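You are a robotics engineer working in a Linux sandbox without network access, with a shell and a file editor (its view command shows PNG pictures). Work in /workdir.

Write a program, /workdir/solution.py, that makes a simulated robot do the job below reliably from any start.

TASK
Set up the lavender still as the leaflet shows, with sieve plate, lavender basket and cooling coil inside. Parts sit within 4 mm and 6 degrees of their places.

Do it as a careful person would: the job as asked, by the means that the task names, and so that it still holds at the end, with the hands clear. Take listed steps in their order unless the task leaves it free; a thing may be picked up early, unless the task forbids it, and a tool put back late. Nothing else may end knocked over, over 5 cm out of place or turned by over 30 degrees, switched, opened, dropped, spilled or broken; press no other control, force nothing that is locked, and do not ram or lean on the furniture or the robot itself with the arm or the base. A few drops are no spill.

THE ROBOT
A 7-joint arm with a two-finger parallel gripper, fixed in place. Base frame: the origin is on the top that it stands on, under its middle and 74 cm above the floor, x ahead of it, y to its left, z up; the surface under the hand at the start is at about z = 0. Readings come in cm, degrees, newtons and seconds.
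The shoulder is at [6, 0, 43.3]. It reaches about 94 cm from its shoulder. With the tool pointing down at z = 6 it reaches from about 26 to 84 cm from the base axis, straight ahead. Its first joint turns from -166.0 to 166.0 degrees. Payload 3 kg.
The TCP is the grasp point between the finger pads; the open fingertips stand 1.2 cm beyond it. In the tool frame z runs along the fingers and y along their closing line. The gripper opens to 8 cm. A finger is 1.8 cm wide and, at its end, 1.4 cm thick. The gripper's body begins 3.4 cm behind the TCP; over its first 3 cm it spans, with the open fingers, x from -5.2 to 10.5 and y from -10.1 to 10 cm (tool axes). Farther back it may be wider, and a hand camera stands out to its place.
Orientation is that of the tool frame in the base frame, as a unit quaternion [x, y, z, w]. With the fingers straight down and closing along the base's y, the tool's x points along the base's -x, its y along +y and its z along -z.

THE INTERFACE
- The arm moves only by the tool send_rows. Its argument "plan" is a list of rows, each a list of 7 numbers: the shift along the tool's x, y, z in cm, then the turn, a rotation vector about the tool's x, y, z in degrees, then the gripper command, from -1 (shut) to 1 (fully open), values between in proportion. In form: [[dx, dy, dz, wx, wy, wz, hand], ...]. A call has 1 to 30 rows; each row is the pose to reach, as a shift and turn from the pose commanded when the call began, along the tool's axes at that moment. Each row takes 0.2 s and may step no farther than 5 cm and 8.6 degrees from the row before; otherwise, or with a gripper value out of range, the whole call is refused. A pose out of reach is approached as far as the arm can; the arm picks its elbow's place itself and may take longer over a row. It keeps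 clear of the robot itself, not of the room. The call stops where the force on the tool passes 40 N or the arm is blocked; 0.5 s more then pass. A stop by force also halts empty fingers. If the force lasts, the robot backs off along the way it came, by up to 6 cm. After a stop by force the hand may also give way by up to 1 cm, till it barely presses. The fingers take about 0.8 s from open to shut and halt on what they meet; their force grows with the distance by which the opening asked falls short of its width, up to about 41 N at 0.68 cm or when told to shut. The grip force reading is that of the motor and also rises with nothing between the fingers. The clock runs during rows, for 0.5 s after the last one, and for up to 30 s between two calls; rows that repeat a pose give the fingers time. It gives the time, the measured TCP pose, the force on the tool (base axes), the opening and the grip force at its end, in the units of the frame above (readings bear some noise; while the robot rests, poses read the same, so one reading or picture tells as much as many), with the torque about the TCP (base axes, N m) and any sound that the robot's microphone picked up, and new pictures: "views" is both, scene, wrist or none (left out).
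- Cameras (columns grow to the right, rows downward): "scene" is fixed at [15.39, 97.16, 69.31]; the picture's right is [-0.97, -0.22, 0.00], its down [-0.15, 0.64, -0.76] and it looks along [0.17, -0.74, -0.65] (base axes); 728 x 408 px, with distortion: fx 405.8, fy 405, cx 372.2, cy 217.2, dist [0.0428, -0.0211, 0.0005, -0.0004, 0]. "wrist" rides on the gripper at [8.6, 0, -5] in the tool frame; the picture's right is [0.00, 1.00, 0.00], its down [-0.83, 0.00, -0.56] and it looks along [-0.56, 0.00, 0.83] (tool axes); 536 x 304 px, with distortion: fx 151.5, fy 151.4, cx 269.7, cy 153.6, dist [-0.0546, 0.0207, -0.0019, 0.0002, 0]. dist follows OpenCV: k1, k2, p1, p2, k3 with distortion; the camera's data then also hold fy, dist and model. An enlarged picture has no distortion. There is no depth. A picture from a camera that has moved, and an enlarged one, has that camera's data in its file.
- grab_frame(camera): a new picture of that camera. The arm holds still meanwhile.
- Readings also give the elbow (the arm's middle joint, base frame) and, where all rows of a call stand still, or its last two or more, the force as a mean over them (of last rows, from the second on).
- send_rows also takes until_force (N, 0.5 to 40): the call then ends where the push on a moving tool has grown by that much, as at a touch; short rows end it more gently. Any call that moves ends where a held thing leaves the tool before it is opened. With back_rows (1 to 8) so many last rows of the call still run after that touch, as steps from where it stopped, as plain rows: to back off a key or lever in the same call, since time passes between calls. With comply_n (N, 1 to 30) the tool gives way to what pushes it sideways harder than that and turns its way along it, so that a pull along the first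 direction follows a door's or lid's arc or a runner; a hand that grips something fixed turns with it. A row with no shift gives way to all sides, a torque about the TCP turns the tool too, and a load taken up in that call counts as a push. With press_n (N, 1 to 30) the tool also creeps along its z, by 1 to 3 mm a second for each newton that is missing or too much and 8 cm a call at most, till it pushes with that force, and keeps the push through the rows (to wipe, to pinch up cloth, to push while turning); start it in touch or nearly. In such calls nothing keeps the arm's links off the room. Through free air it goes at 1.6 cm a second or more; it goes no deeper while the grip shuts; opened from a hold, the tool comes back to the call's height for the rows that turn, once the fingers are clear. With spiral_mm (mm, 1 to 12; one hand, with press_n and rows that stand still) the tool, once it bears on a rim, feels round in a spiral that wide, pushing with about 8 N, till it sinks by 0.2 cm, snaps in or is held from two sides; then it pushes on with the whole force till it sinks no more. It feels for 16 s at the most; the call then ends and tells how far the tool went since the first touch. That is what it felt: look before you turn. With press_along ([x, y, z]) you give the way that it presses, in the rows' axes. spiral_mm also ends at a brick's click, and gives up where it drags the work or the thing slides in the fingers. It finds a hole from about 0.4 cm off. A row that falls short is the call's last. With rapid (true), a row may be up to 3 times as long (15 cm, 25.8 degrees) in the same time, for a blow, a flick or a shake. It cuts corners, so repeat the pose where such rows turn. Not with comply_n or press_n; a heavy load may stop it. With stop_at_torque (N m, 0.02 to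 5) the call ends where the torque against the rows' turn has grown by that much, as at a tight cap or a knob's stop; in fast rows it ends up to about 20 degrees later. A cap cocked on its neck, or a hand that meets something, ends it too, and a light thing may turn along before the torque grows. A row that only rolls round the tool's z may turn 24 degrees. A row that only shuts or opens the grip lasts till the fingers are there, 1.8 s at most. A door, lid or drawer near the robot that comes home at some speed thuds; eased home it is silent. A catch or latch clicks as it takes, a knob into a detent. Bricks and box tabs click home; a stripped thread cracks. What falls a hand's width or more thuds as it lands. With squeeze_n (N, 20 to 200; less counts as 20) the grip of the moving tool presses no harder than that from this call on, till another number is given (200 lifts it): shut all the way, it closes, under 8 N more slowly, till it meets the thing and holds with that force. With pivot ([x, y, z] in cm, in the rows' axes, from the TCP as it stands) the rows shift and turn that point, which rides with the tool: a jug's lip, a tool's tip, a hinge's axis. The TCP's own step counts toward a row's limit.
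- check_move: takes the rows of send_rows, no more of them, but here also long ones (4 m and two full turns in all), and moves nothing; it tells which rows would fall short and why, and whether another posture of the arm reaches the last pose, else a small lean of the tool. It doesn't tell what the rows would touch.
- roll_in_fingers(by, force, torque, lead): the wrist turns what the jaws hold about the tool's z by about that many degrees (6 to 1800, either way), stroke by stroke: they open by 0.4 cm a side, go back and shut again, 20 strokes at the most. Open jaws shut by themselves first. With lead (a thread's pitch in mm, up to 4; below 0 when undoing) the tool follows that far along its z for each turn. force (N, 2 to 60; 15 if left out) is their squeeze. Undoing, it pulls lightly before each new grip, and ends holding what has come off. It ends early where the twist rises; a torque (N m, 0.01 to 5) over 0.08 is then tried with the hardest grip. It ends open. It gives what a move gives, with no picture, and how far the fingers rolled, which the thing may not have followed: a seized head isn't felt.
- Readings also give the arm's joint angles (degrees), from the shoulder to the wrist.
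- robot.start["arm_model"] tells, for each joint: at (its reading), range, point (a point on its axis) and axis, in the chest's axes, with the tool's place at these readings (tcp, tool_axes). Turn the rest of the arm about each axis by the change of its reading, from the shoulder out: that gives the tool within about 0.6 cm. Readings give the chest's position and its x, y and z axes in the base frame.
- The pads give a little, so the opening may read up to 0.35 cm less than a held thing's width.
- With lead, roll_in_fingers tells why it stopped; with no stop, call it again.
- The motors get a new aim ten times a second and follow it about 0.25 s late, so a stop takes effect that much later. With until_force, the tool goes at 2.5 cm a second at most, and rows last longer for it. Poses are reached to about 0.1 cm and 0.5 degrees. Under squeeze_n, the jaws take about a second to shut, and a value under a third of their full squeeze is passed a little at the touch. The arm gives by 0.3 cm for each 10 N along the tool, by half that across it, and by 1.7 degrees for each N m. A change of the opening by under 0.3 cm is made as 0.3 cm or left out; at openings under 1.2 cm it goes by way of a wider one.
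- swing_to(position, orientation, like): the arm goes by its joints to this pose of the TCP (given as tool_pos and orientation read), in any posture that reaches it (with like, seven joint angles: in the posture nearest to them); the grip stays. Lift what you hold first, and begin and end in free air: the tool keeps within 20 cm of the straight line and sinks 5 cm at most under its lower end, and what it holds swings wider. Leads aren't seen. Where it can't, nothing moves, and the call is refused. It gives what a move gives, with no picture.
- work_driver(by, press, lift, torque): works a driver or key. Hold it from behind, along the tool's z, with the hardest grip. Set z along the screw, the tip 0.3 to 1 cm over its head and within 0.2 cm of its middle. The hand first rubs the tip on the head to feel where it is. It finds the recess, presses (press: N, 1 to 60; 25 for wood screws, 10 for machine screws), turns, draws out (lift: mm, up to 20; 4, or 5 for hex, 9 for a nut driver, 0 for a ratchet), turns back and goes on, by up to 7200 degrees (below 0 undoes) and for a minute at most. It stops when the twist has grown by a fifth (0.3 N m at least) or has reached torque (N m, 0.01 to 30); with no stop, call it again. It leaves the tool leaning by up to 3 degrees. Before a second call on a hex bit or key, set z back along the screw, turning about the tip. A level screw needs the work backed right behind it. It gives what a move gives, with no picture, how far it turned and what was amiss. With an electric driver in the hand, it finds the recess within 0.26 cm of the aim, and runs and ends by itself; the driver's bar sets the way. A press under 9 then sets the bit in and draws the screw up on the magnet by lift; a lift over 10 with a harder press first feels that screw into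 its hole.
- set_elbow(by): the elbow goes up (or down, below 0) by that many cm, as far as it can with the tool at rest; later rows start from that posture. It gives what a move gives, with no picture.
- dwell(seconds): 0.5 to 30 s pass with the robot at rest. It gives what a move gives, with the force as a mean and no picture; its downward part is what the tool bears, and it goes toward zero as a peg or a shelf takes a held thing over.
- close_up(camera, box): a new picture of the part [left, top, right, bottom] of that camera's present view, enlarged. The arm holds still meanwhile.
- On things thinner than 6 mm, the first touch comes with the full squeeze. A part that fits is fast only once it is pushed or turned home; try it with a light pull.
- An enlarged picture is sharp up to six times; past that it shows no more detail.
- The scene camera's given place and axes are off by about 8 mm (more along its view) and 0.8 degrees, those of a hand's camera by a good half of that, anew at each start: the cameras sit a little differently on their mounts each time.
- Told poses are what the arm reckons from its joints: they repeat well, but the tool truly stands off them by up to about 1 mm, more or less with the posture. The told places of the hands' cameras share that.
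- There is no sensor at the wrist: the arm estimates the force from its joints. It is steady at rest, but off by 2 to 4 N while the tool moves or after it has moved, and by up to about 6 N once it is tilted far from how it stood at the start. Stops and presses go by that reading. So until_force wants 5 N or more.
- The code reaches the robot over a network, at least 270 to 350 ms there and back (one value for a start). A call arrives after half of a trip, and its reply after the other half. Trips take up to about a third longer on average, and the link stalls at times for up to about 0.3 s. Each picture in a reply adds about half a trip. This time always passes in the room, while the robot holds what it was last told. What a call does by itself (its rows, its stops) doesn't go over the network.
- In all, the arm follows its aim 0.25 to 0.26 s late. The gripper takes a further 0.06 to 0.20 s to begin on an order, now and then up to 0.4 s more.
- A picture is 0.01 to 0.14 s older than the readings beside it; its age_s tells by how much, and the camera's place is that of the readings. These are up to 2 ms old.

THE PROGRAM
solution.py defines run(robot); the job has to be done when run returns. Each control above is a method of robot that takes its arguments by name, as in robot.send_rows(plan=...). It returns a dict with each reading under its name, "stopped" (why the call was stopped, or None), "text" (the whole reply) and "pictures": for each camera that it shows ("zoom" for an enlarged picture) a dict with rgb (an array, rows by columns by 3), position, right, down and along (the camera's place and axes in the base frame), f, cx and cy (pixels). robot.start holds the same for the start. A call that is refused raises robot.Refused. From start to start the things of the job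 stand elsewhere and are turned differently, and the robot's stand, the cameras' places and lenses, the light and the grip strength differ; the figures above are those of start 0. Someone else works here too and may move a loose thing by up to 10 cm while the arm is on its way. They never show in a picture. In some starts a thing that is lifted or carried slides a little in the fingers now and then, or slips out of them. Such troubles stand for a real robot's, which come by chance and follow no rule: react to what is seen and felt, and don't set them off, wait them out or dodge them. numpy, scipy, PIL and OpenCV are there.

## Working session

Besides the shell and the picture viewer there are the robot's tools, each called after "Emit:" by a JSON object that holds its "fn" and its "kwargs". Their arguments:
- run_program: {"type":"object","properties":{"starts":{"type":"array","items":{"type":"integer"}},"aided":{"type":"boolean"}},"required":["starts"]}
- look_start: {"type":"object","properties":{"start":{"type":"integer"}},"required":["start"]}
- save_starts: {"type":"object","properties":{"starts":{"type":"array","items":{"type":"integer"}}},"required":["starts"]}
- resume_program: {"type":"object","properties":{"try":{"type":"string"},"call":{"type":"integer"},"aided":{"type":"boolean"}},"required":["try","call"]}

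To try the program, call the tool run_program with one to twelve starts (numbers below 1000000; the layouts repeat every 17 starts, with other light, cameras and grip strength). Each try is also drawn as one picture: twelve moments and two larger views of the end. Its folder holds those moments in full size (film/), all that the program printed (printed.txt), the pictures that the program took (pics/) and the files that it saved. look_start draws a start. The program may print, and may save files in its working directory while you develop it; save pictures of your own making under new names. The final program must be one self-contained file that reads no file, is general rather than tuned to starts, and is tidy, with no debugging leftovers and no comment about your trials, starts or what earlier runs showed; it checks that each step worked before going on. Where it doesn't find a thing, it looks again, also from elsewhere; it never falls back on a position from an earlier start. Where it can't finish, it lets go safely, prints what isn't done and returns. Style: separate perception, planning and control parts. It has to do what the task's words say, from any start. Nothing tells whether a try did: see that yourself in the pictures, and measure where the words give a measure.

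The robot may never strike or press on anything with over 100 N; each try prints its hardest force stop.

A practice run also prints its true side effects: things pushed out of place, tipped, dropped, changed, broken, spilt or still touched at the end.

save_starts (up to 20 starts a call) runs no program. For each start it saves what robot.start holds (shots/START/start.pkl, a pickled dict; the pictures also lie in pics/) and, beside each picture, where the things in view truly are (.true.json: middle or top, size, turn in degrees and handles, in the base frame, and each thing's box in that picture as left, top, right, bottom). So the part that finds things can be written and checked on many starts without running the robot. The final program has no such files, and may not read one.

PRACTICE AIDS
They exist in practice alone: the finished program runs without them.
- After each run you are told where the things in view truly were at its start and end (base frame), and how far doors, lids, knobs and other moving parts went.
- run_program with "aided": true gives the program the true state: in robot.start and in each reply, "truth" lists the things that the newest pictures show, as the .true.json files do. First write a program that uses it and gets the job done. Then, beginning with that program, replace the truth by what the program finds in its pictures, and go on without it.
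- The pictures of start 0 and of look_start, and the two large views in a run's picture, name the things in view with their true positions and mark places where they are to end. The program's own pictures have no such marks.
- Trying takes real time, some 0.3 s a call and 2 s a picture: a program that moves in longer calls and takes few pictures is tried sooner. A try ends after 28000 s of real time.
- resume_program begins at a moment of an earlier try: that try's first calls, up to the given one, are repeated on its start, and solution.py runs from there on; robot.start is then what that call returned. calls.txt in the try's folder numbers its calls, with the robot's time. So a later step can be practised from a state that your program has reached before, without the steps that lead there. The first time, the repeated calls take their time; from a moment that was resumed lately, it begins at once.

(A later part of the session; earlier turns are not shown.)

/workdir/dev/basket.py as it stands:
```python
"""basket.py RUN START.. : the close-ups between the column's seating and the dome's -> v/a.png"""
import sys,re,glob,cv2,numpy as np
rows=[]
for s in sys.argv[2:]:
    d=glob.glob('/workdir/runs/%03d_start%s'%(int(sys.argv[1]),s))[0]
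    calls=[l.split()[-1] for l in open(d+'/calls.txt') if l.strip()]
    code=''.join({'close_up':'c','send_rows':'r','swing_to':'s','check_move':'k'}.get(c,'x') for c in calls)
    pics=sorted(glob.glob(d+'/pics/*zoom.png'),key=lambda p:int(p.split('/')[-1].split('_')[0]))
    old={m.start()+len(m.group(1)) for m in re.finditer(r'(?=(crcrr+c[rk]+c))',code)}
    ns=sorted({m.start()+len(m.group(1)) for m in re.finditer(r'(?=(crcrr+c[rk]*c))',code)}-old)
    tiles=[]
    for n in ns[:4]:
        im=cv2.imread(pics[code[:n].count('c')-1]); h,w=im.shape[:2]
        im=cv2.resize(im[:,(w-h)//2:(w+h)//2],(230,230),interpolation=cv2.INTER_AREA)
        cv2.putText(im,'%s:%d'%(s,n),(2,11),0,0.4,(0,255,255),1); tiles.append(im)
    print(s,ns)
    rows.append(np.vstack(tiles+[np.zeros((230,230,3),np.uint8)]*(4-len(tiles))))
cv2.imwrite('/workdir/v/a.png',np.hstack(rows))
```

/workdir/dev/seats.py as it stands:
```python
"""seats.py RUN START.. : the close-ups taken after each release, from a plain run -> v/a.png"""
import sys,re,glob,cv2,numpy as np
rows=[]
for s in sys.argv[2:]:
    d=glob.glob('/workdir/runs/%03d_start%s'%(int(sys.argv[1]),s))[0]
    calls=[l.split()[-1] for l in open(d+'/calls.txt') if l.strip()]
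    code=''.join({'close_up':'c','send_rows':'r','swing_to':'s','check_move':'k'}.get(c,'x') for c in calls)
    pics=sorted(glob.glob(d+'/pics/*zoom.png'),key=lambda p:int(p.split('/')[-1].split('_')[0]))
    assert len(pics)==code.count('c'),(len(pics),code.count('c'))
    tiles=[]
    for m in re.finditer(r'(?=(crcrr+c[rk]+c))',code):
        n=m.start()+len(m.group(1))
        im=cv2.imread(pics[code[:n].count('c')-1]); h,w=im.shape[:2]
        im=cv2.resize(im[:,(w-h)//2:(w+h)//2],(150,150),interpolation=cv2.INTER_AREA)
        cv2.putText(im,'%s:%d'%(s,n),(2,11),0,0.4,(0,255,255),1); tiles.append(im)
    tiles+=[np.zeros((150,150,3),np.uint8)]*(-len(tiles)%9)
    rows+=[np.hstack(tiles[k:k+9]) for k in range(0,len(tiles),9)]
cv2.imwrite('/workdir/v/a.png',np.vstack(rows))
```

View /workdir/v/b.png

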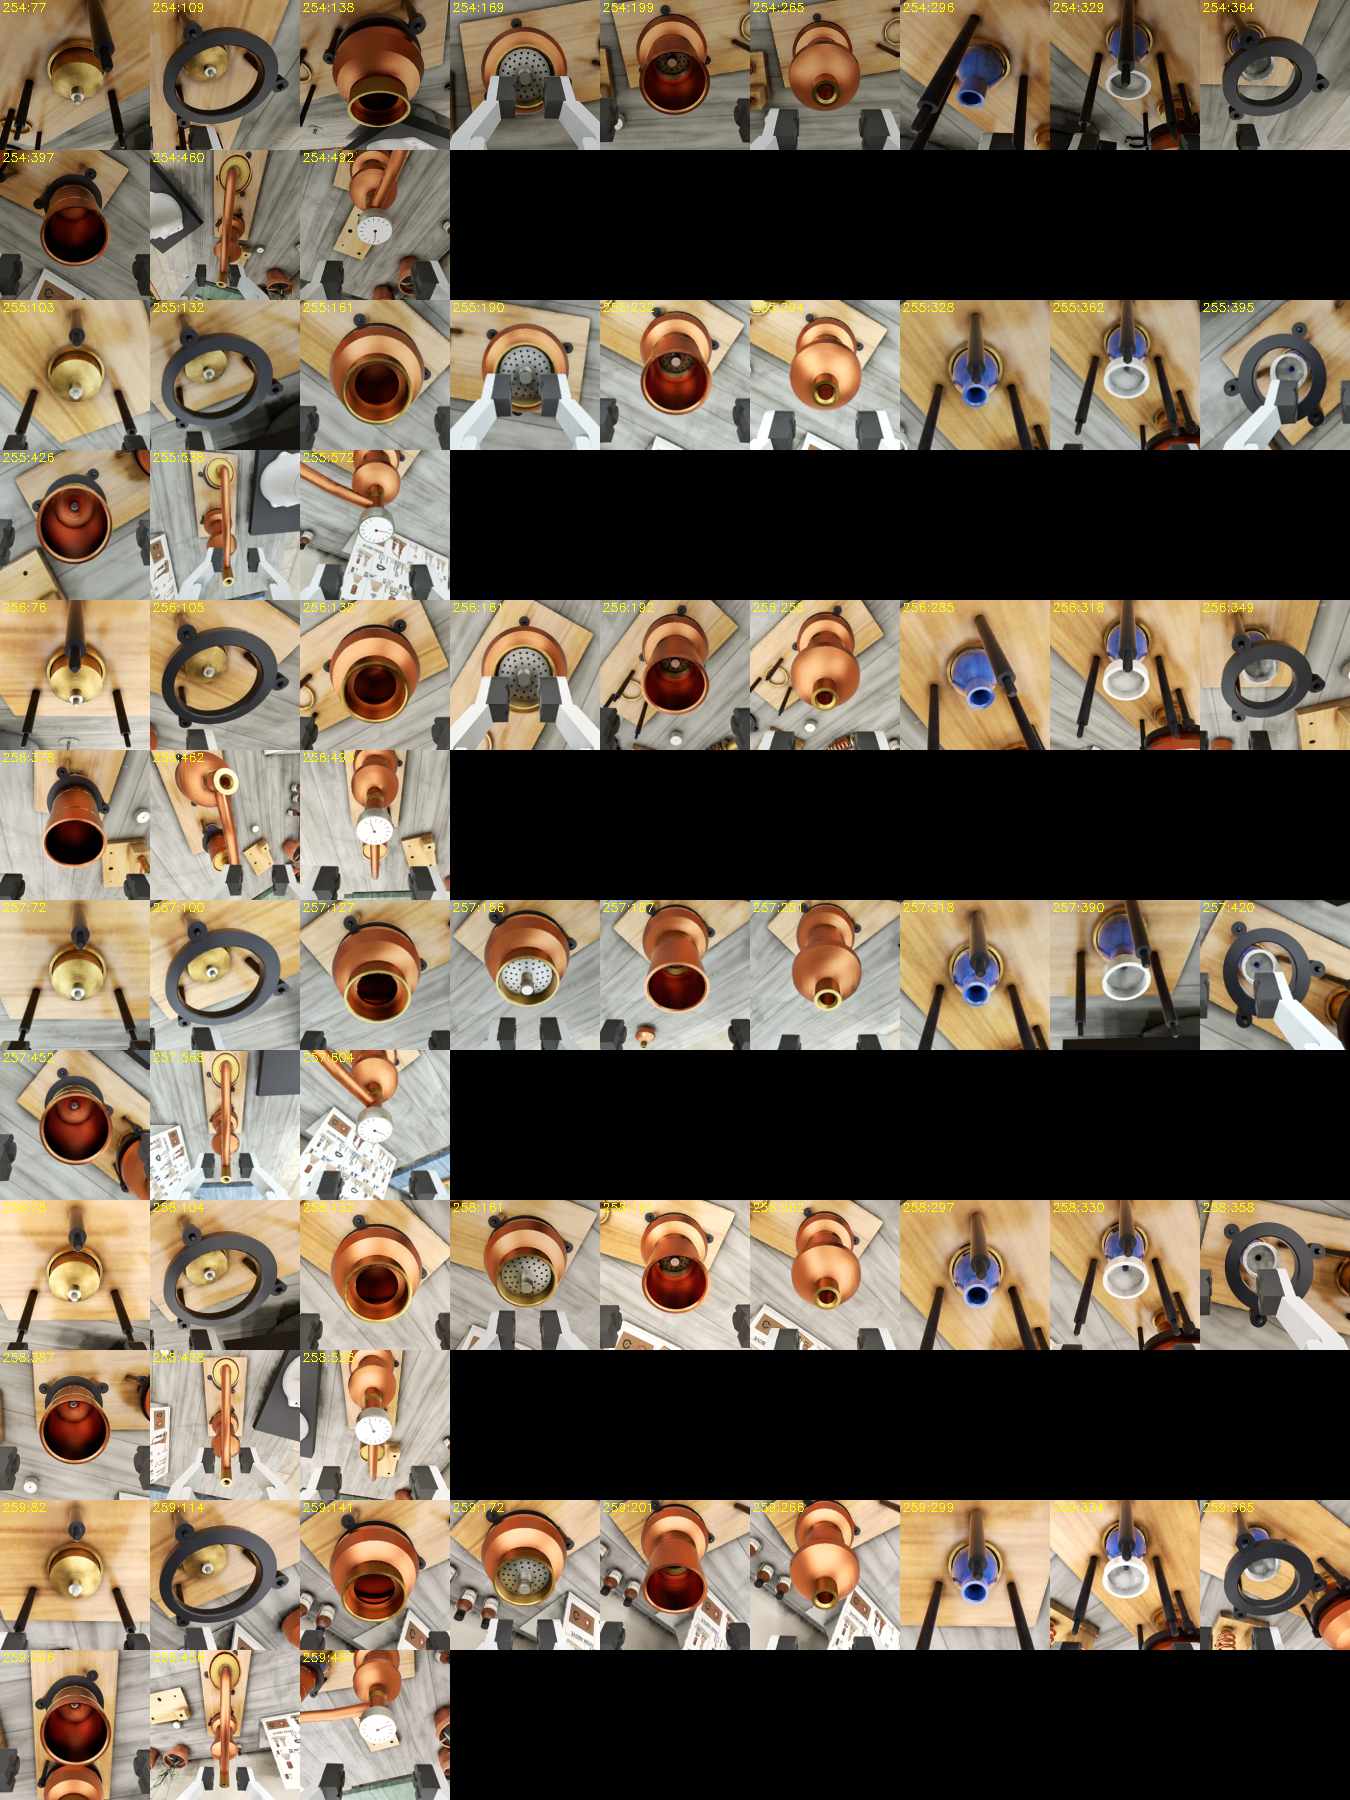

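View /workdir/v/a.png

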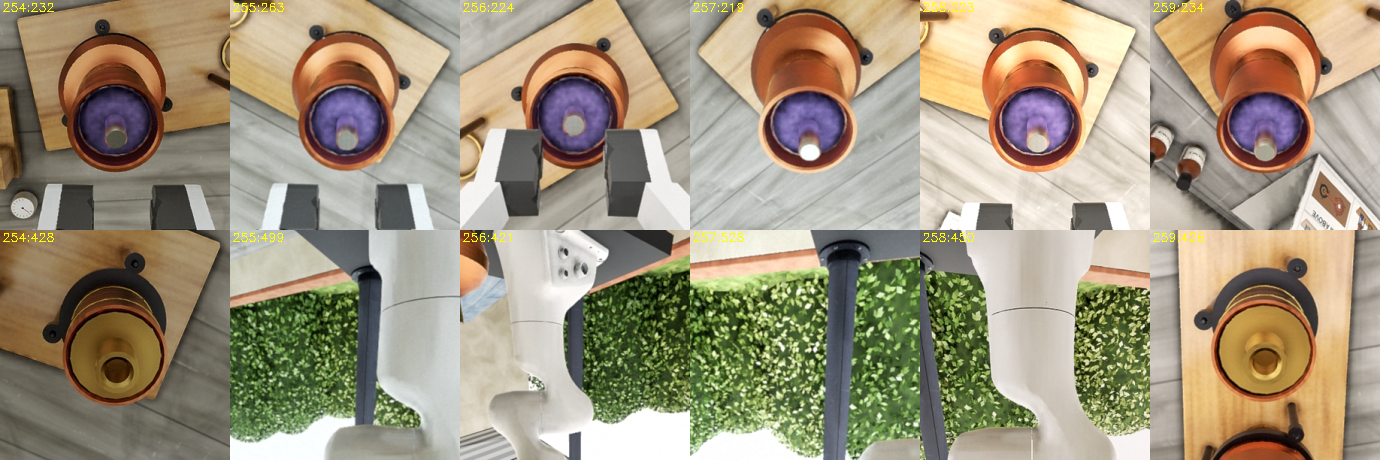

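Emit:
{"fn": "run_program", "kwargs": {"starts": [260,261,262,263,264,265], "aided": false}}

```text
start 260: the program ran to its end; ended at 970 s after 558 calls; force stops 0; side effects: none; picture: runs/055_start260/film.png
truly, at the start (base frame, cm): still stand middle [33.6, -8.6, 6.7], turned -131.0 degrees; spirit burner middle [74.6, 13.6, 2.3], turned -84.0 degrees; large ring middle [51.4, -19.2, 0.5], turned 138.0 degrees; boiler middle [56.5, 7.5, 3.9], turned -114.0 degrees; sieve plate middle [36.0, 15.4, 1.2], turned -39.0 degrees; short column middle [66.5, 22.5, 3.8], turned -58.0 degrees; lavender basket middle [40.2, 32.0, 3.6], turned -28.0 degrees; onion dome middle [59.8, 34.2, 3.5], turned 25.0 degrees; funnel middle [39.7, -26.5, 1.8], turned 101.0 degrees; small ring middle [13.1, -22.6, 0.5], turned -127.0 degrees; tall cooler middle [-3.0, -42.7, 5.0], turned 131.0 degrees; cooling coil middle [21.2, -28.3, 7.0], turned -135.0 degrees; swan neck middle [21.2, -38.2, 5.7], turned -135.0 degrees; thermometer middle [26.6, -39.9, 1.4], turned -107.0 degrees
truly, at the end (base frame, cm): still stand middle [33.5, -8.6, 6.7], turned -131.0 degrees; large ring middle [38.6, -3.7, 8.5], turned -131.0 degrees; boiler middle [38.1, -3.3, 12.0], turned 124.0 degrees; short column middle [38.1, -3.3, 18.6], turned 160.0 degrees; onion dome middle [38.1, -3.3, 24.8], turned -9.0 degrees; blue flask middle [27.6, -15.4, 4.8], turned -101.0 degrees; small ring middle [27.7, -14.7, 12.5], turned -11.0 degrees; tall cooler middle [27.6, -15.3, 17.1], turned -180.0 degrees; cooling coil middle [27.6, -15.3, 17.5], turned -113.0 degrees; swan neck middle [32.9, -9.3, 28.2], turned -131.0 degrees; thermometer middle [38.2, -3.3, 33.1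], turned -131.0 degrees
short column: it has left the fingers
The still is set up.

start 261: the program ran to its end; ended at 1526 s after 787 calls; force stops 0; side effects: none; picture: runs/055_start261/film.png
truly, at the start (base frame, cm): still stand middle [26.3, 7.7, 6.7], turned -88.0 degrees; spirit burner middle [3.7, 31.7, 2.3], turned -6.0 degrees; large ring middle [22.3, 34.4, 0.5], turned 4.0 degrees; boiler middle [40.6, 33.7, 3.9], turned 167.0 degrees; sieve plate middle [34.3, 44.2, 1.2], turned 6.0 degrees; short column middle [34.6, 60.7, 3.8], turned 77.0 degrees; lavender basket middle [21.1, 47.9, 3.6], turned 75.0 degrees; onion dome middle [20.6, 61.4, 3.5], turned -135.0 degrees; funnel middle [49.7, -10.2, 1.8], turned 27.0 degrees; small ring middle [25.7, -21.4, 0.5], turned -86.0 degrees; cooling coil middle [47.5, 12.4, 2.3], turned -46.0 degrees; swan neck middle [42.1, -26.7, 5.7], turned -89.0 degrees; thermometer middle [48.7, -29.8, 1.4], turned 155.0 degrees; oil phial middle [64.5, -4.0, 4.0], turned -70.0 degrees; oil phial middle [66.5, 8.0, 4.0], turned -84.0 degrees; oil phial middle [67.5, 2.5, 4.0], turned -104.0 degrees
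truly, at the end (base frame, cm): still stand middle [26.3, 7.7, 6.7], turned -88.0 degrees; large ring middle [25.7, 15.3, 8.5], turned 32.0 degrees; boiler middle [26.0, 14.8, 12.0], turned 108.0 degrees; onion dome middle [26.1, 14.7, 24.8], turned 176.0 degrees; blue flask middle [26.6, -1.3, 4.8], turned 109.0 degrees; small ring middle [27.3, -1.2, 12.5], turned -88.0 degrees; tall cooler middle [26.7, -1.2, 17.1], turned 25.0 degrees; cooling coil middle [26.6, -1.2, 17.5], turned -119.0 degrees; swan neck middle [26.3, 6.7, 28.2], turned -88.0 degrees; thermometer middle [26.1, 14.7, 33.1], turned -87.0 degrees
short column: it has slid in the fingers
short column: there was no place to put it but where it came from
funnel: it has left the fingers
funnel: it has left the fingers
funnel: it had to be put down tilted, and may have settled otherwise
cooling coil: it has left the fingers
The still is set up.

start 262: the program ran to its end; ended at 1014 s after 520 calls; force stops 0; side effects: none; picture: runs/055_start262/film.png
truly, at the start (base frame, cm): still stand middle [28.9, -14.6, 6.7], turned -134.0 degrees; spirit burner middle [64.3, 8.6, 2.3], turned -145.0 degrees; large ring middle [46.8, 4.4, 0.5], turned -138.0 degrees; boiler middle [58.1, -3.1, 3.9], turned -137.0 degrees; sieve plate middle [31.9, 18.9, 1.2], turned 172.0 degrees; short column middle [57.6, 14.3, 3.8], turned 116.0 degrees; lavender basket middle [26.6, 6.7, 3.6], turned 35.0 degrees; onion dome middle [45.5, 30.3, 3.5], turned 149.0 degrees; funnel middle [33.7, -39.5, 1.8], turned -178.0 degrees; small ring middle [7.1, -31.0, 0.5], turned -170.0 degrees; tall cooler middle [-8.8, -29.2, 5.0], turned -113.0 degrees; cooling coil middle [41.1, -37.0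, 2.2], turned 129.0 degrees; swan neck middle [17.3, -50.5, 5.7], turned -121.0 degrees; thermometer middle [-16.1, -41.5, 1.4], turned -38.0 degrees; leaflet middle [72.2, -13.5, 13.3], turned -133.0 degrees
truly, at the end (base frame, cm): still stand middle [28.9, -14.6, 6.7], turned -134.0 degrees; spirit burner middle [33.8, -9.6, 4.5], turned 161.0 degrees; large ring middle [33.1, -9.8, 8.5], turned 106.0 degrees; boiler middle [33.8, -9.6, 12.0], turned 59.0 degrees; short column middle [33.9, -9.6, 18.6], turned 61.0 degrees; onion dome middle [33.8, -9.6, 24.8], turned 86.0 degrees; blue flask middle [22.6, -21.1, 4.8], turned 86.0 degrees; funnel middle [22.6, -21.1, 7.8], turned 157.0 degrees; small ring middle [21.9, -21.3, 12.5], turned 106.0 degrees; tall cooler middle [22.6, -21.2, 17.1], turned -27.0 degrees; cooling coil middle [22.6, -21.2, 17.5], turned -90.0 degrees; swan neck middle [28.3, -15.4, 28.2], turned -134.0 degrees; thermometer middle [33.8, -9.6, 33.1], turned -133.0 degrees
blue flask: it is not under the hand
cooling coil: it is not clearly seen in its seat
The still is set up.

start 263: the program ran to its end; ended at 1003 s after 519 calls; force stops 0; side effects: none; picture: runs/055_start263/film.png
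truly, at the start (base frame, cm): still stand middle [27.0, -11.0, 6.7], turned -137.0 degrees; spirit burner middle [17.3, 5.6, 2.3], turned 60.0 degrees; large ring middle [35.0, 31.9, 0.5], turned 53.0 degrees; boiler middle [59.1, -0.7, 3.9], turned -139.0 degrees; sieve plate middle [64.6, 25.1, 1.2], turned -175.0 degrees; short column middle [71.2, 18.5, 3.8], turned -105.0 degrees; lavender basket middle [25.8, 24.5, 3.6], turned -108.0 degrees; onion dome middle [51.6, 14.5, 3.5], turned 27.0 degrees; funnel middle [35.7, -38.2, 1.8], turned 84.0 degrees; small ring middle [42.9, -21.8, 0.5], turned -69.0 degrees; tall cooler middle [-0.4, -40.1, 5.0], turned 13.0 degrees; cooling coil middle [6.1, -27.5, 2.3], turned -44.0 degrees; swan neck middle [17.4, -46.4, 5.7], turned -123.0 degrees; leaflet middle [75.3, -10.0, 13.3], turned -134.0 degrees
truly, at the end (base frame, cm): still stand middle [27.1, -10.9, 6.7], turned -137.0 degrees; spirit burner middle [32.2, -6.1, 4.5], turned 22.0 degrees; large ring middle [32.4, -5.5, 8.5], turned -17.0 degrees; boiler middle [32.3, -6.2, 12.0], turned 54.0 degrees; short column middle [32.3, -6.2, 18.6], turned -163.0 degrees; onion dome middle [32.2, -6.1, 24.8], turned -11.0 degrees; blue flask middle [20.4, -17.1, 4.8], turned 142.0 degrees; funnel middle [20.4, -17.1, 7.8], turned -174.0 degrees; small ring middle [20.9, -17.5, 12.5], turned -137.0 degrees; tall cooler middle [20.5, -17.0, 17.1], turned 96.0 degrees; cooling coil middle [20.5, -17.0, 17.5], turned -180.0 degrees; swan neck middle [26.3, -11.6, 28.2], turned -137.0 degrees; thermometer middle [32.1, -6.2, 33.1], turned -137.0 degrees
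spirit burner: the hand's way is blocked
spirit burner: the hand's way is blocked
spirit burner: the hand's way is blocked
spirit burner: the hand's way is blocked
The still is set up.

start 264: the program ran to its end; ended at 990 s after 547 calls; force stops 0; side effects: none; picture: runs/055_start264/film.png
truly, at the start (base frame, cm): still stand middle [27.1, -12.3, 6.7], turned -137.0 degrees; spirit burner middle [19.0, 13.2, 2.3], turned 165.0 degrees; large ring middle [46.2, 4.8, 0.5], turned -135.0 degrees; boiler middle [56.1, -3.5, 3.9], turned -135.0 degrees; sieve plate middle [25.5, 24.8, 1.2], turned -143.0 degrees; short column middle [54.1, 32.2, 3.8], turned -87.0 degrees; lavender basket middle [37.3, 11.4, 3.6], turned 141.0 degrees; onion dome middle [68.8, 5.9, 3.5], turned 127.0 degrees; blue flask middle [-6.2, -48.1, 2.6], turned 40.0 degrees; funnel middle [22.2, -46.9, 1.8], turned 119.0 degrees; small ring middle [1.1, -26.3, 0.5], turned -135.0 degrees; tall cooler middle [-11.0, -33.0, 5.0], turned -168.0 degrees; cooling coil middle [35.9, -32.6, 2.3], turned -112.0 degrees; swan neck middle [14.1, -45.3, 5.7], turned -135.0 degrees; thermometer middle [-3.2, -53.3, 1.4], turned 139.0 degrees; leaflet middle [72.7, -12.8, 13.3], turned -135.0 degrees
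truly, at the end (base frame, cm): still stand middle [27.1, -12.3, 6.7], turned -137.0 degrees; spirit burner middle [32.2, -7.6, 4.5], turned 99.0 degrees; large ring middle [32.4, -6.9, 8.5], turned -17.0 degrees; boiler middle [32.2, -7.5, 12.0], turned 148.0 degrees; short column middle [32.2, -7.5, 18.6], turned -133.0 degrees; onion dome middle [32.1, -7.6, 24.8], turned 100.0 degrees; blue flask middle [20.5, -18.4, 4.8], turned 103.0 degrees; funnel middle [20.5, -18.4, 7.8], turned 173.0 degrees; small ring middle [21.0, -19.1, 12.5], turned -137.0 degrees; tall cooler middle [20.6, -18.6, 17.1], turned -125.0 degrees; cooling coil middle [20.5, -18.6, 17.5], turned 123.0 degrees; swan neck middle [26.3, -13.1, 28.2], turned -137.0 degrees; thermometer middle [32.1, -7.6, 33.1], turned -136.0 degrees
lavender basket: it is not under the hand
lavender basket: it is not where it was
cooling coil: it is not clearly seen in its seat
The still is set up.

start 265: the program ran to its end; ended at 1026 s after 587 calls; force stops 0; side effects: none; picture: runs/055_start265/film.png
truly, at the start (base frame, cm): still stand middle [35.0, 7.9, 6.7], turned -174.0 degrees; spirit burner middle [42.2, 58.5, 2.3], turned -177.0 degrees; large ring middle [27.7, 37.3, 0.5], turned -93.0 degrees; boiler middle [43.2, 35.7, 3.9], turned -72.0 degrees; sieve plate middle [11.1, 29.9, 1.2], turned 82.0 degrees; short column middle [39.7, 49.0, 3.8], turned 30.0 degrees; lavender basket middle [24.0, 52.4, 3.6], turned 125.0 degrees; onion dome middle [30.6, 24.6, 3.5], turned -117.0 degrees; blue flask middle [20.1, -12.5, 2.6], turned -66.0 degrees; funnel middle [33.0, -39.4, 1.8], turned -149.0 degrees; small ring middle [30.0, -17.0, 0.5], turned -95.0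 degrees; tall cooler middle [15.3, -28.4, 5.0], turned -75.0 degrees; cooling coil middle [42.8, -13.4, 7.0], turned -97.0 degrees; swan neck middle [48.9, -21.2, 5.7], turned -97.0 degrees; thermometer middle [31.4, -30.4, 1.4], turned 70.0 degrees; oil phial middle [64.5, -4.0, 4.0], turned -70.0 degrees
truly, at the end (base frame, cm): still stand middle [35.0, 7.9, 6.7], turned -174.0 degrees; large ring middle [42.1, 8.0, 8.5], turned -174.0 degrees; boiler middle [42.0, 8.7, 12.0], turned -105.0 degrees; short column middle [42.0, 8.7, 18.6], turned -13.0 degrees; onion dome middle [42.0, 8.7, 24.8], turned -150.0 degrees; blue flask middle [26.2, 7.1, 4.8], turned 102.0 degrees; small ring middle [25.5, 7.4, 12.5], turned 66.0 degrees; tall cooler middle [26.1, 7.0, 17.1], turned 41.0 degrees; cooling coil middle [26.1, 7.0, 17.5], turned -65.0 degrees; swan neck middle [34.0, 7.9, 28.2], turned -174.0 degrees; thermometer middle [41.9, 8.7, 33.1], turned -173.0 degrees
sieve plate: it has left the fingers
sieve plate: it has left the fingers
The still is set up.
```

```bash
cd /workdir; python3 dev/seats.py 55 260 261 262 263 264 265; cp v/a.png v/b.png; python3 dev/basket.py 55 260 261 262 263 264 265; python3 -c "
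import cv2; im=cv2.imread('/workdir/v/a.png'); cv2.imwrite('/workdir/v/a.png',im[:690])"
```

```text
260 [250, 484]
261 [264, 715]
262 [214, 439]
263 [246, 448]
264 [275, 470]
265 [287, 519]
```

View /workdir/v/b.png

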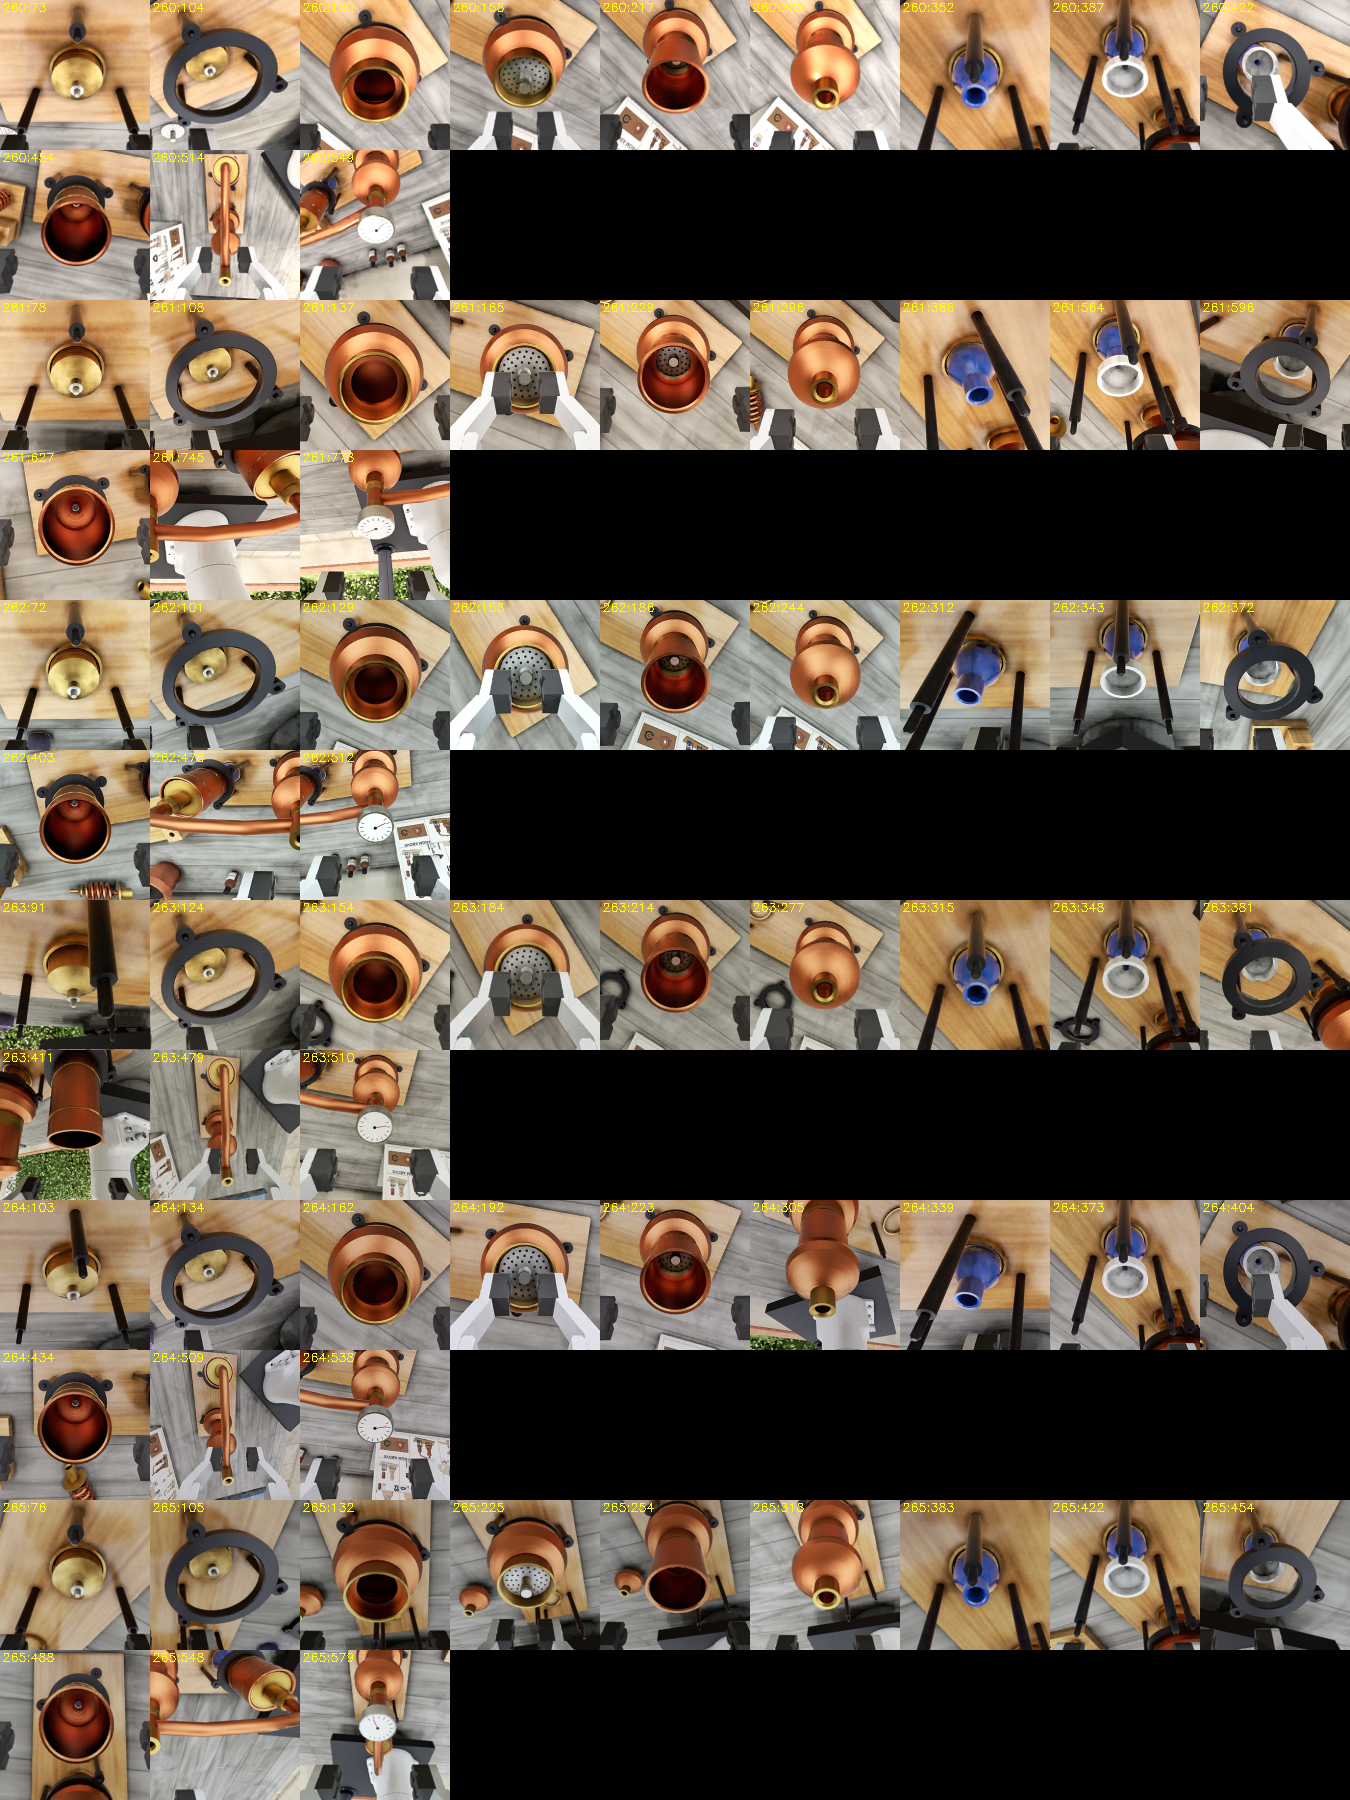

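View /workdir/v/a.png

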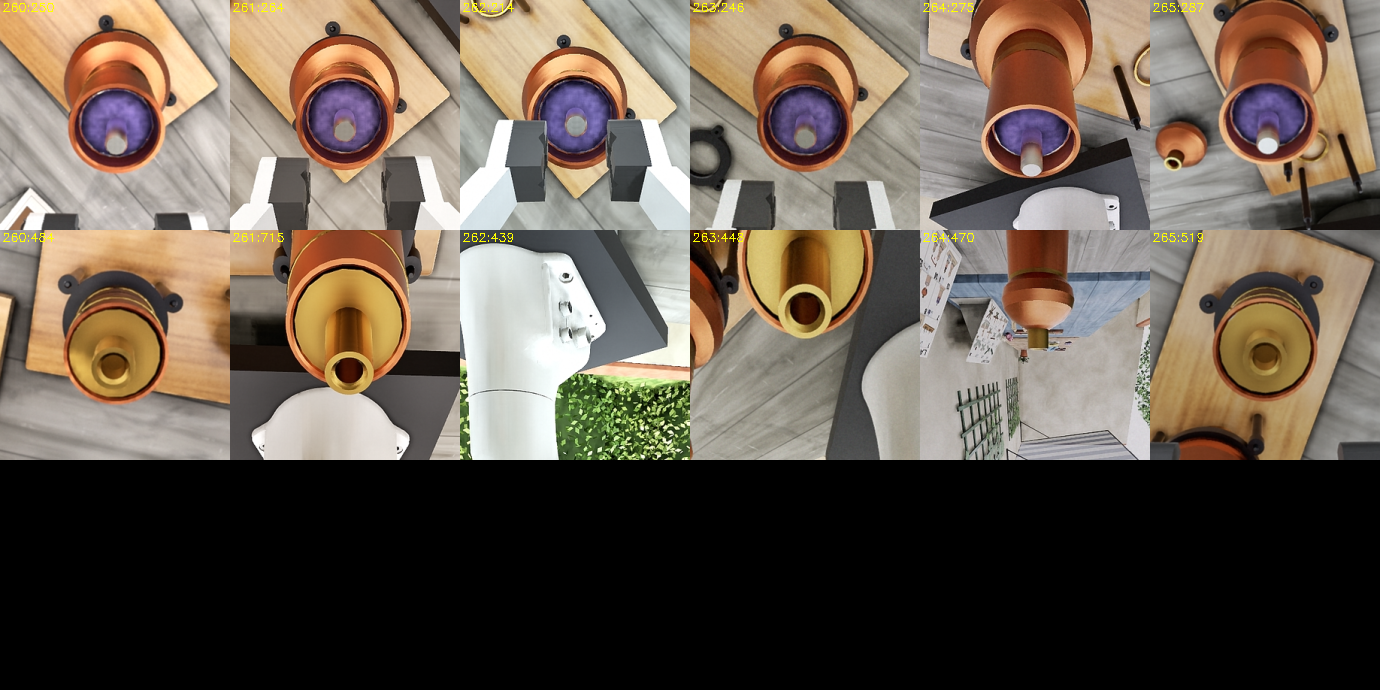

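View /workdir/runs/055_start261/film.png

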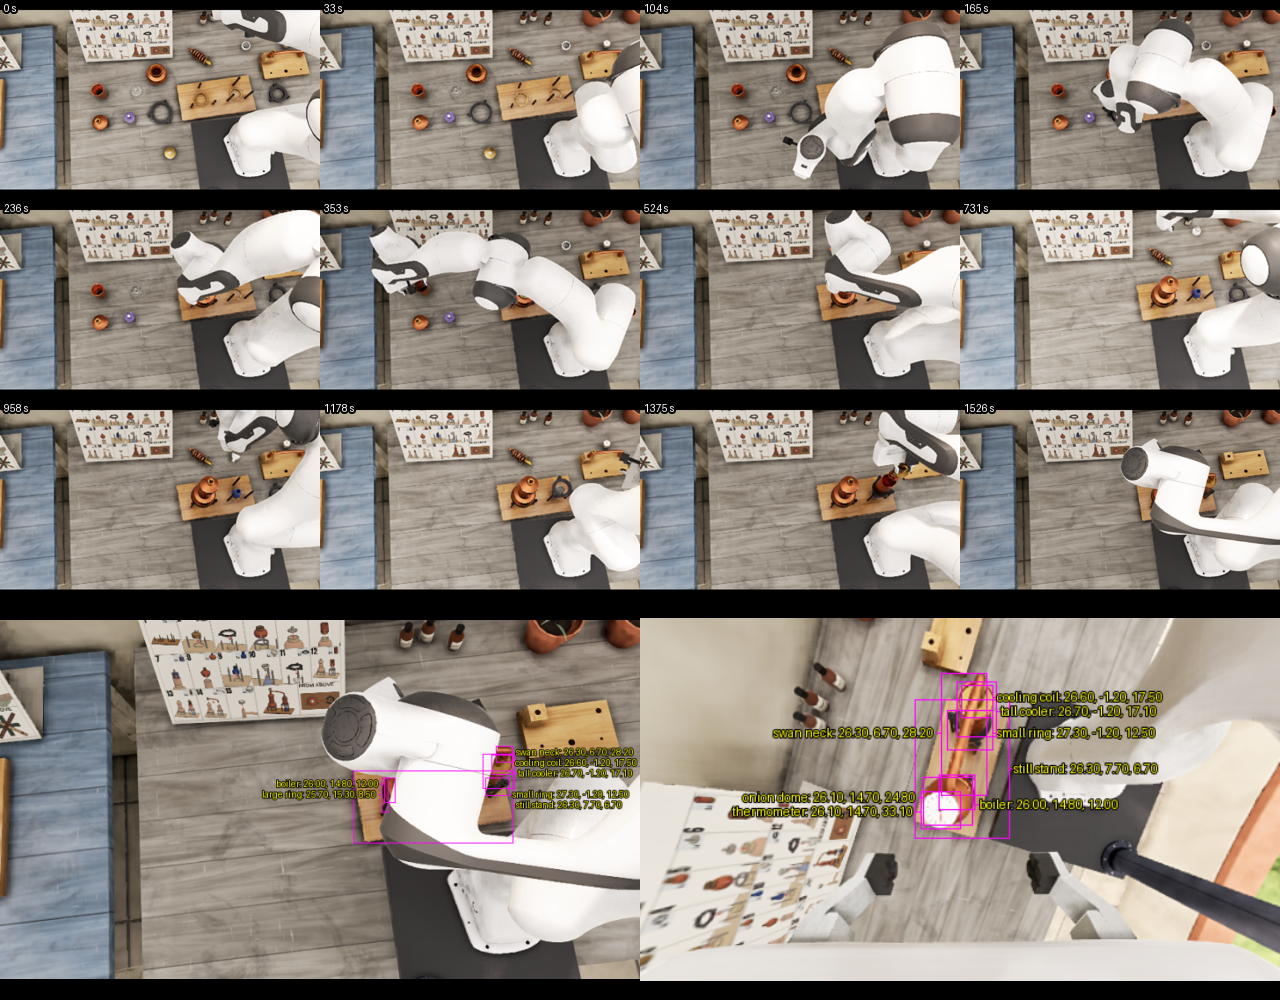

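Emit:
{"fn": "run_program", "kwargs": {"starts": [266,267,268,269,270,271], "aided": false}}

```text
start 266: the program ran to its end; ended at 944 s after 524 calls; force stops 1, the hardest at 40 N; side effects: none; picture: runs/056_start266/film.png
truly, at the start (base frame, cm): still stand middle [28.4, 8.1, 6.7], turned -92.0 degrees; spirit burner middle [4.7, 27.6, 2.3], turned 138.0 degrees; large ring middle [28.2, 36.2, 0.5], turned -80.0 degrees; boiler middle [38.8, 54.9, 3.9], turned -134.0 degrees; sieve plate middle [11.6, 40.2, 1.2], turned -142.0 degrees; short column middle [25.6, 56.0, 3.8], turned -75.0 degrees; lavender basket middle [12.0, 58.2, 3.6], turned -35.0 degrees; onion dome middle [44.7, 25.9, 3.5], turned 87.0 degrees; blue flask middle [22.5, -31.2, 2.6], turned -115.0 degrees; funnel middle [42.0, -5.3, 1.8], turned 109.0 degrees; small ring middle [24.3, -18.0, 0.5], turned -91.0 degrees; tall cooler middle [10.6, -28.7, 5.0], turned 121.0 degrees; cooling coil middle [53.2, -1.3, 2.3], turned -166.0 degrees; swan neck middle [45.7, -26.8, 5.7], turned -108.0 degrees; thermometer middle [12.5, -39.1, 1.4], turned -48.0 degrees; leaflet middle [60.8, 43.4, 13.3], turned -88.0 degrees
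truly, at the end (base frame, cm): still stand middle [28.4, 8.3, 6.7], turned -91.0 degrees; large ring middle [29.2, 15.3, 8.5], turned -92.0 degrees; boiler middle [28.6, 15.3, 12.0], turned 44.0 degrees; short column middle [28.5, 15.3, 18.6], turned -127.0 degrees; onion dome middle [28.5, 15.3, 24.8], turned 87.0 degrees; blue flask middle [28.1, -0.7, 4.8], turned -176.0 degrees; small ring middle [28.8, -0.8, 12.5], turned -91.0 degrees; tall cooler middle [28.1, -0.8, 17.1], turned 179.0 degrees; cooling coil middle [28.1, -0.7, 17.5], turned -89.0 degrees; swan neck middle [28.3, 7.3, 28.2], turned -91.0 degrees; thermometer middle [28.5, 15.3, 33.1], turned -91.0 degrees
lavender basket: it has left the fingers
The still is set up.

start 267: the program ran to its end; ended at 1113 s after 631 calls; force stops 0; side effects: none; picture: runs/056_start267/film.png
truly, at the start (base frame, cm): still stand middle [27.6, 25.4, 6.7], turned -91.0 degrees; spirit burner middle [12.7, 40.3, 2.3], turned 157.0 degrees; large ring middle [19.0, 53.2, 0.5], turned -106.0 degrees; boiler middle [40.9, 53.2, 3.9], turned -46.0 degrees; sieve plate middle [43.4, 41.1, 1.2], turned 173.0 degrees; short column middle [41.3, 65.6, 3.8], turned 93.0 degrees; lavender basket middle [14.0, 68.8, 3.6], turned -129.0 degrees; onion dome middle [30.6, 69.8, 3.5], turned 155.0 degrees; blue flask middle [24.4, -23.1, 2.6], turned 45.0 degrees; funnel middle [43.8, 18.7, 1.8], turned 5.0 degrees; small ring middle [23.9, 0.2, 0.5], turned -73.0 degrees; tall cooler middle [40.0, -23.9, 5.0], turned 49.0 degrees; cooling coil middle [49.4, -0.3, 2.3], turned 4.0 degrees; swan neck middle [42.0, -7.0, 5.7], turned -90.0 degrees; thermometer middle [54.8, 22.3, 1.4],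 turned 128.0 degrees; leaflet middle [61.0, 51.8, 13.3], turned -93.0 degrees
truly, at the end (base frame, cm): still stand middle [27.6, 25.4, 6.7], turned -91.0 degrees; spirit burner middle [27.8, 32.3, 4.5], turned 106.0 degrees; large ring middle [27.4, 31.8, 8.5], turned 149.0 degrees; boiler middle [27.8, 32.5, 12.0], turned -47.0 degrees; short column middle [27.7, 32.5, 18.6], turned 82.0 degrees; onion dome middle [27.7, 32.5, 24.8], turned 142.0 degrees; blue flask middle [27.5, 16.3, 4.8], turned -6.0 degrees; funnel middle [27.5, 16.3, 7.8], turned -136.0 degrees; small ring middle [27.1, 17.0, 12.5], turned 29.0 degrees; tall cooler middle [27.5, 16.4, 17.1], turned 118.0 degrees; cooling coil middle [27.5, 16.4, 17.5], turned -135.0 degrees; swan neck middle [27.7, 24.5, 28.2], turned -91.0 degrees; thermometer middle [27.8, 32.6, 33.1], turned -90.0 degrees
lavender basket: it has left the fingers
onion dome: it has left the fingers
small ring: it is not under the hand
cooling coil: it had to be pushed to where the hand has room
cooling coil: it had to be put down tilted, and may have settled otherwise
cooling coil: it is not clearly seen in its seat
The still is set up.

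start 268: the program ran to its end; ended at 1016 s after 538 calls; force stops 0; side effects: none; picture: runs/056_start268/film.png
truly, at the start (base frame, cm): still stand middle [26.6, -12.6, 6.7], turned -136.0 degrees; spirit burner middle [28.4, 25.3, 2.3], turned -10.0 degrees; large ring middle [43.9, 6.3, 0.5], turned -131.0 degrees; boiler middle [56.9, -3.3, 3.9], turned -156.0 degrees; sieve plate middle [49.2, 16.5, 1.2], turned -140.0 degrees; short column middle [70.2, 7.3, 3.8], turned 56.0 degrees; lavender basket middle [32.7, 16.6, 3.6], turned -20.0 degrees; onion dome middle [54.9, 25.9, 3.5], turned -108.0 degrees; blue flask middle [-1.4, -17.8, 2.6], turned -120.0 degrees; funnel middle [25.0, -45.2, 1.8], turned 84.0 degrees; small ring middle [6.0, -30.7, 0.5], turned -135.0 degrees; tall cooler middle [-11.8, -27.4, 5.0], turned -154.0 degrees; cooling coil middle [40.2, -32.0, 2.3], turned -26.0 degrees; swan neck middle [14.2, -45.3, 5.7], turned -135.0 degrees; thermometer middle [-5.2, -31.8, 1.4], turned 151.0 degrees; leaflet middle [75.6, -11.1, 13.3], turned -137.0 degrees
truly, at the end (base frame, cm): still stand middle [26.6, -12.6, 6.7], turned -136.0 degrees; large ring middle [32.1, -8.2, 8.5], turned -136.0 degrees; boiler middle [31.6, -7.7, 12.0], turned -111.0 degrees; short column middle [31.6, -7.7, 18.6], turned -140.0 degrees; onion dome middle [31.6, -7.7, 24.8], turned -154.0 degrees; blue flask middle [20.1, -18.9, 4.8], turned 45.0 degrees; small ring middle [20.6, -19.3, 12.5], turned -136.0 degrees; tall cooler middle [20.1, -18.9, 17.1], turned -120.0 degrees; cooling coil middle [20.1, -18.9, 17.5], turned 175.0 degrees; swan neck middle [25.9, -13.3, 28.2], turned -136.0 degrees; thermometer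 middle [31.6, -7.7, 33.1], turned -135.0 degrees
cooling coil: it is not clearly seen in its seat
The still is set up.

start 269: the program ran to its end; ended at 984 s after 565 calls; force stops 0; side effects: none; picture: runs/056_start269/film.png
truly, at the start (base frame, cm): still stand middle [27.2, 19.2, 6.7], turned -93.0 degrees; spirit burner middle [20.7, 52.3, 2.3], turned 121.0 degrees; large ring middle [3.9, 26.0, 0.5], turned 86.0 degrees; boiler middle [39.4, 49.7, 3.9], turned -80.0 degrees; sieve plate middle [-2.4, 41.1, 1.2], turned 114.0 degrees; short column middle [29.8, 66.5, 3.8], turned 57.0 degrees; lavender basket middle [9.0, 63.6, 3.6], turned 84.0 degrees; onion dome middle [43.9, 65.6, 3.5], turned 92.0 degrees; blue flask middle [23.5, -30.7, 2.6], turned -144.0 degrees; funnel middle [48.2, 13.9, 1.8], turned 35.0 degrees; small ring middle [24.3, -6.8, 0.5], turned -112.0 degrees; tall cooler middle [51.4, 1.2, 5.0], turned 25.0 degrees; cooling coil middle [42.7, 4.9, 2.3], turned 34.0 degrees; swan neck middle [42.0, -12.0, 5.7], turned -90.0 degrees; thermometer middle [31.9, -26.5, 1.4], turned 164.0 degrees; oil phial middle [66.5, 18.0, 4.0], turned -84.0 degrees
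truly, at the end (base frame, cm): still stand middle [27.2, 19.2, 6.7], turned -93.0 degrees; large ring middle [27.2, 26.8, 8.5], turned 27.0 degrees; boiler middle [27.6, 26.2, 12.0], turned -83.0 degrees; short column middle [27.6, 26.2, 18.6], turned 35.0 degrees; onion dome middle [27.7, 26.2, 24.8], turned 78.0 degrees; blue flask middle [26.8, 10.1, 4.8], turned -143.0 degrees; small ring middle [27.5, 10.1, 12.5], turned -93.0 degrees; tall cooler middle [26.7, 10.2, 17.1], turned 23.0 degrees; cooling coil middle [26.7, 10.2, 17.5], turned -67.0 degrees; swan neck middle [27.2, 18.2, 28.2], turned -93.0 degrees; thermometer middle [27.6, 26.2, 33.1], turned -93.0 degrees
blue flask: it is not under the hand
cooling coil: it had to be put down tilted, and may have settled otherwise
cooling coil: it is not clearly seen in its seat
The still is set up.

start 270: the program ran to its end; ended at 914 s after 513 calls; force stops 0; side effects: none; picture: runs/056_start270/film.png
truly, at the start (base frame, cm): still stand middle [27.9, 11.4, 6.7], turned -90.0 degrees; spirit burner middle [39.0, 40.4, 2.3], turned 75.0 degrees; large ring middle [26.8, 41.3, 0.5], turned -90.0 degrees; boiler middle [50.5, 7.7, 3.9], turned -30.0 degrees; sieve plate middle [13.4, 29.2, 1.2], turned -38.0 degrees; short column middle [33.2, 64.4, 3.8], turned -39.0 degrees; lavender basket middle [41.1, 50.0, 3.6], turned 31.0 degrees; onion dome middle [15.5, 56.4, 3.5], turned 104.0 degrees; blue flask middle [39.2, -38.2, 2.6], turned 61.0 degrees; funnel middle [35.0, -22.0, 2.4], turned -90.0 degrees; small ring middle [23.4, -17.9, 0.5], turned -80.0 degrees; tall cooler middle [19.7, -29.4, 5.0], turned -109.0 degrees; cooling coil middle [50.5, -19.6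, 2.3], turned -176.0 degrees; swan neck middle [42.0, -22.0, 5.7], turned -90.0 degrees; thermometer middle [52.4, -4.8, 1.4], turned -146.0 degrees; parts board middle [38.5, -22.0, 2.9], turned -90.0 degrees
truly, at the end (base frame, cm): still stand middle [27.9, 11.4, 6.7], turned -90.0 degrees; large ring middle [27.5, 17.9, 8.5], turned 150.0 degrees; boiler middle [27.8, 18.5, 12.0], turned 60.0 degrees; short column middle [27.8, 18.5, 18.6], turned -58.0 degrees; onion dome middle [27.8, 18.5, 24.8], turned 63.0 degrees; blue flask middle [27.9, 2.4, 4.8], turned 171.0 degrees; small ring middle [28.6, 2.4, 12.5], turned -90.0 degrees; tall cooler middle [27.9, 2.5, 17.1], turned -29.0 degrees; cooling coil middle [27.9, 2.5, 17.5], turned -109.0 degrees; swan neck middle [27.8, 10.5, 28.2], turned -90.0 degrees; thermometer middle [27.8, 18.5, 33.1], turned -91.0 degrees
small ring: it has left the fingers
The still is set up.

start 271: the program ran to its end; ended at 1140 s after 622 calls; force stops 3, the hardest at 46 N; side effects: none; picture: runs/056_start271/film.png
truly, at the start (base frame, cm): still stand middle [28.6, -15.1, 6.7], turned 52.0 degrees; spirit burner middle [22.8, 8.0, 2.3], turned -116.0 degrees; large ring middle [44.0, 10.6, 0.5], turned -160.0 degrees; boiler middle [57.3, -2.6, 3.9], turned -127.0 degrees; sieve plate middle [25.7, 20.5, 1.2], turned 137.0 degrees; short column middle [70.1, 8.0, 3.8], turned -22.0 degrees; lavender basket middle [43.5, 34.2, 3.6], turned 44.0 degrees; onion dome middle [59.2, 24.1, 3.5], turned 53.0 degrees; blue flask middle [-10.1, -44.5, 2.6], turned 151.0 degrees; funnel middle [-1.0, -52.6, 1.8], turned -119.0 degrees; small ring middle [1.0, -24.2, 0.5], turned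 -152.0 degrees; tall cooler middle [-6.9, -32.4, 5.0], turned -108.0 degrees; cooling coil middle [15.1, -34.8, 7.0], turned -135.0 degrees; swan neck middle [15.2, -44.7, 5.7], turned -135.0 degrees; thermometer middle [27.3, -41.6, 1.4], turned 163.0 degrees; oil phial middle [42.8, -48.4, 4.0], turned -115.0 degrees
truly, at the end (base frame, cm): still stand middle [28.6, -15.1, 6.7], turned 52.0 degrees; large ring middle [23.7, -20.2, 8.5], turned 52.0 degrees; boiler middle [24.2, -20.7, 12.0], turned -115.0 degrees; short column middle [24.2, -20.7, 18.6], turned -80.0 degrees; onion dome middle [24.2, -20.7, 24.8], turned -93.0 degrees; blue flask middle [34.2, -8.0, 4.8], turned -38.0 degrees; small ring middle [34.0, -8.8, 12.5], turned 172.0 degrees; tall cooler middle [34.1, -8.1, 17.1], turned -16.0 degrees; cooling coil middle [34.1, -8.1, 17.5], turned -77.0 degrees; swan neck middle [29.1, -14.4, 28.2], turned 52.0 degrees; thermometer middle [24.2, -20.7, 33.1], turned 52.0 degrees
spirit burner: it has left the fingers
onion dome: it has left the fingers
onion dome: it had to be put down tilted, and may have settled otherwise
onion dome: it is not clearly seen in its seat
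The still is set up.
```

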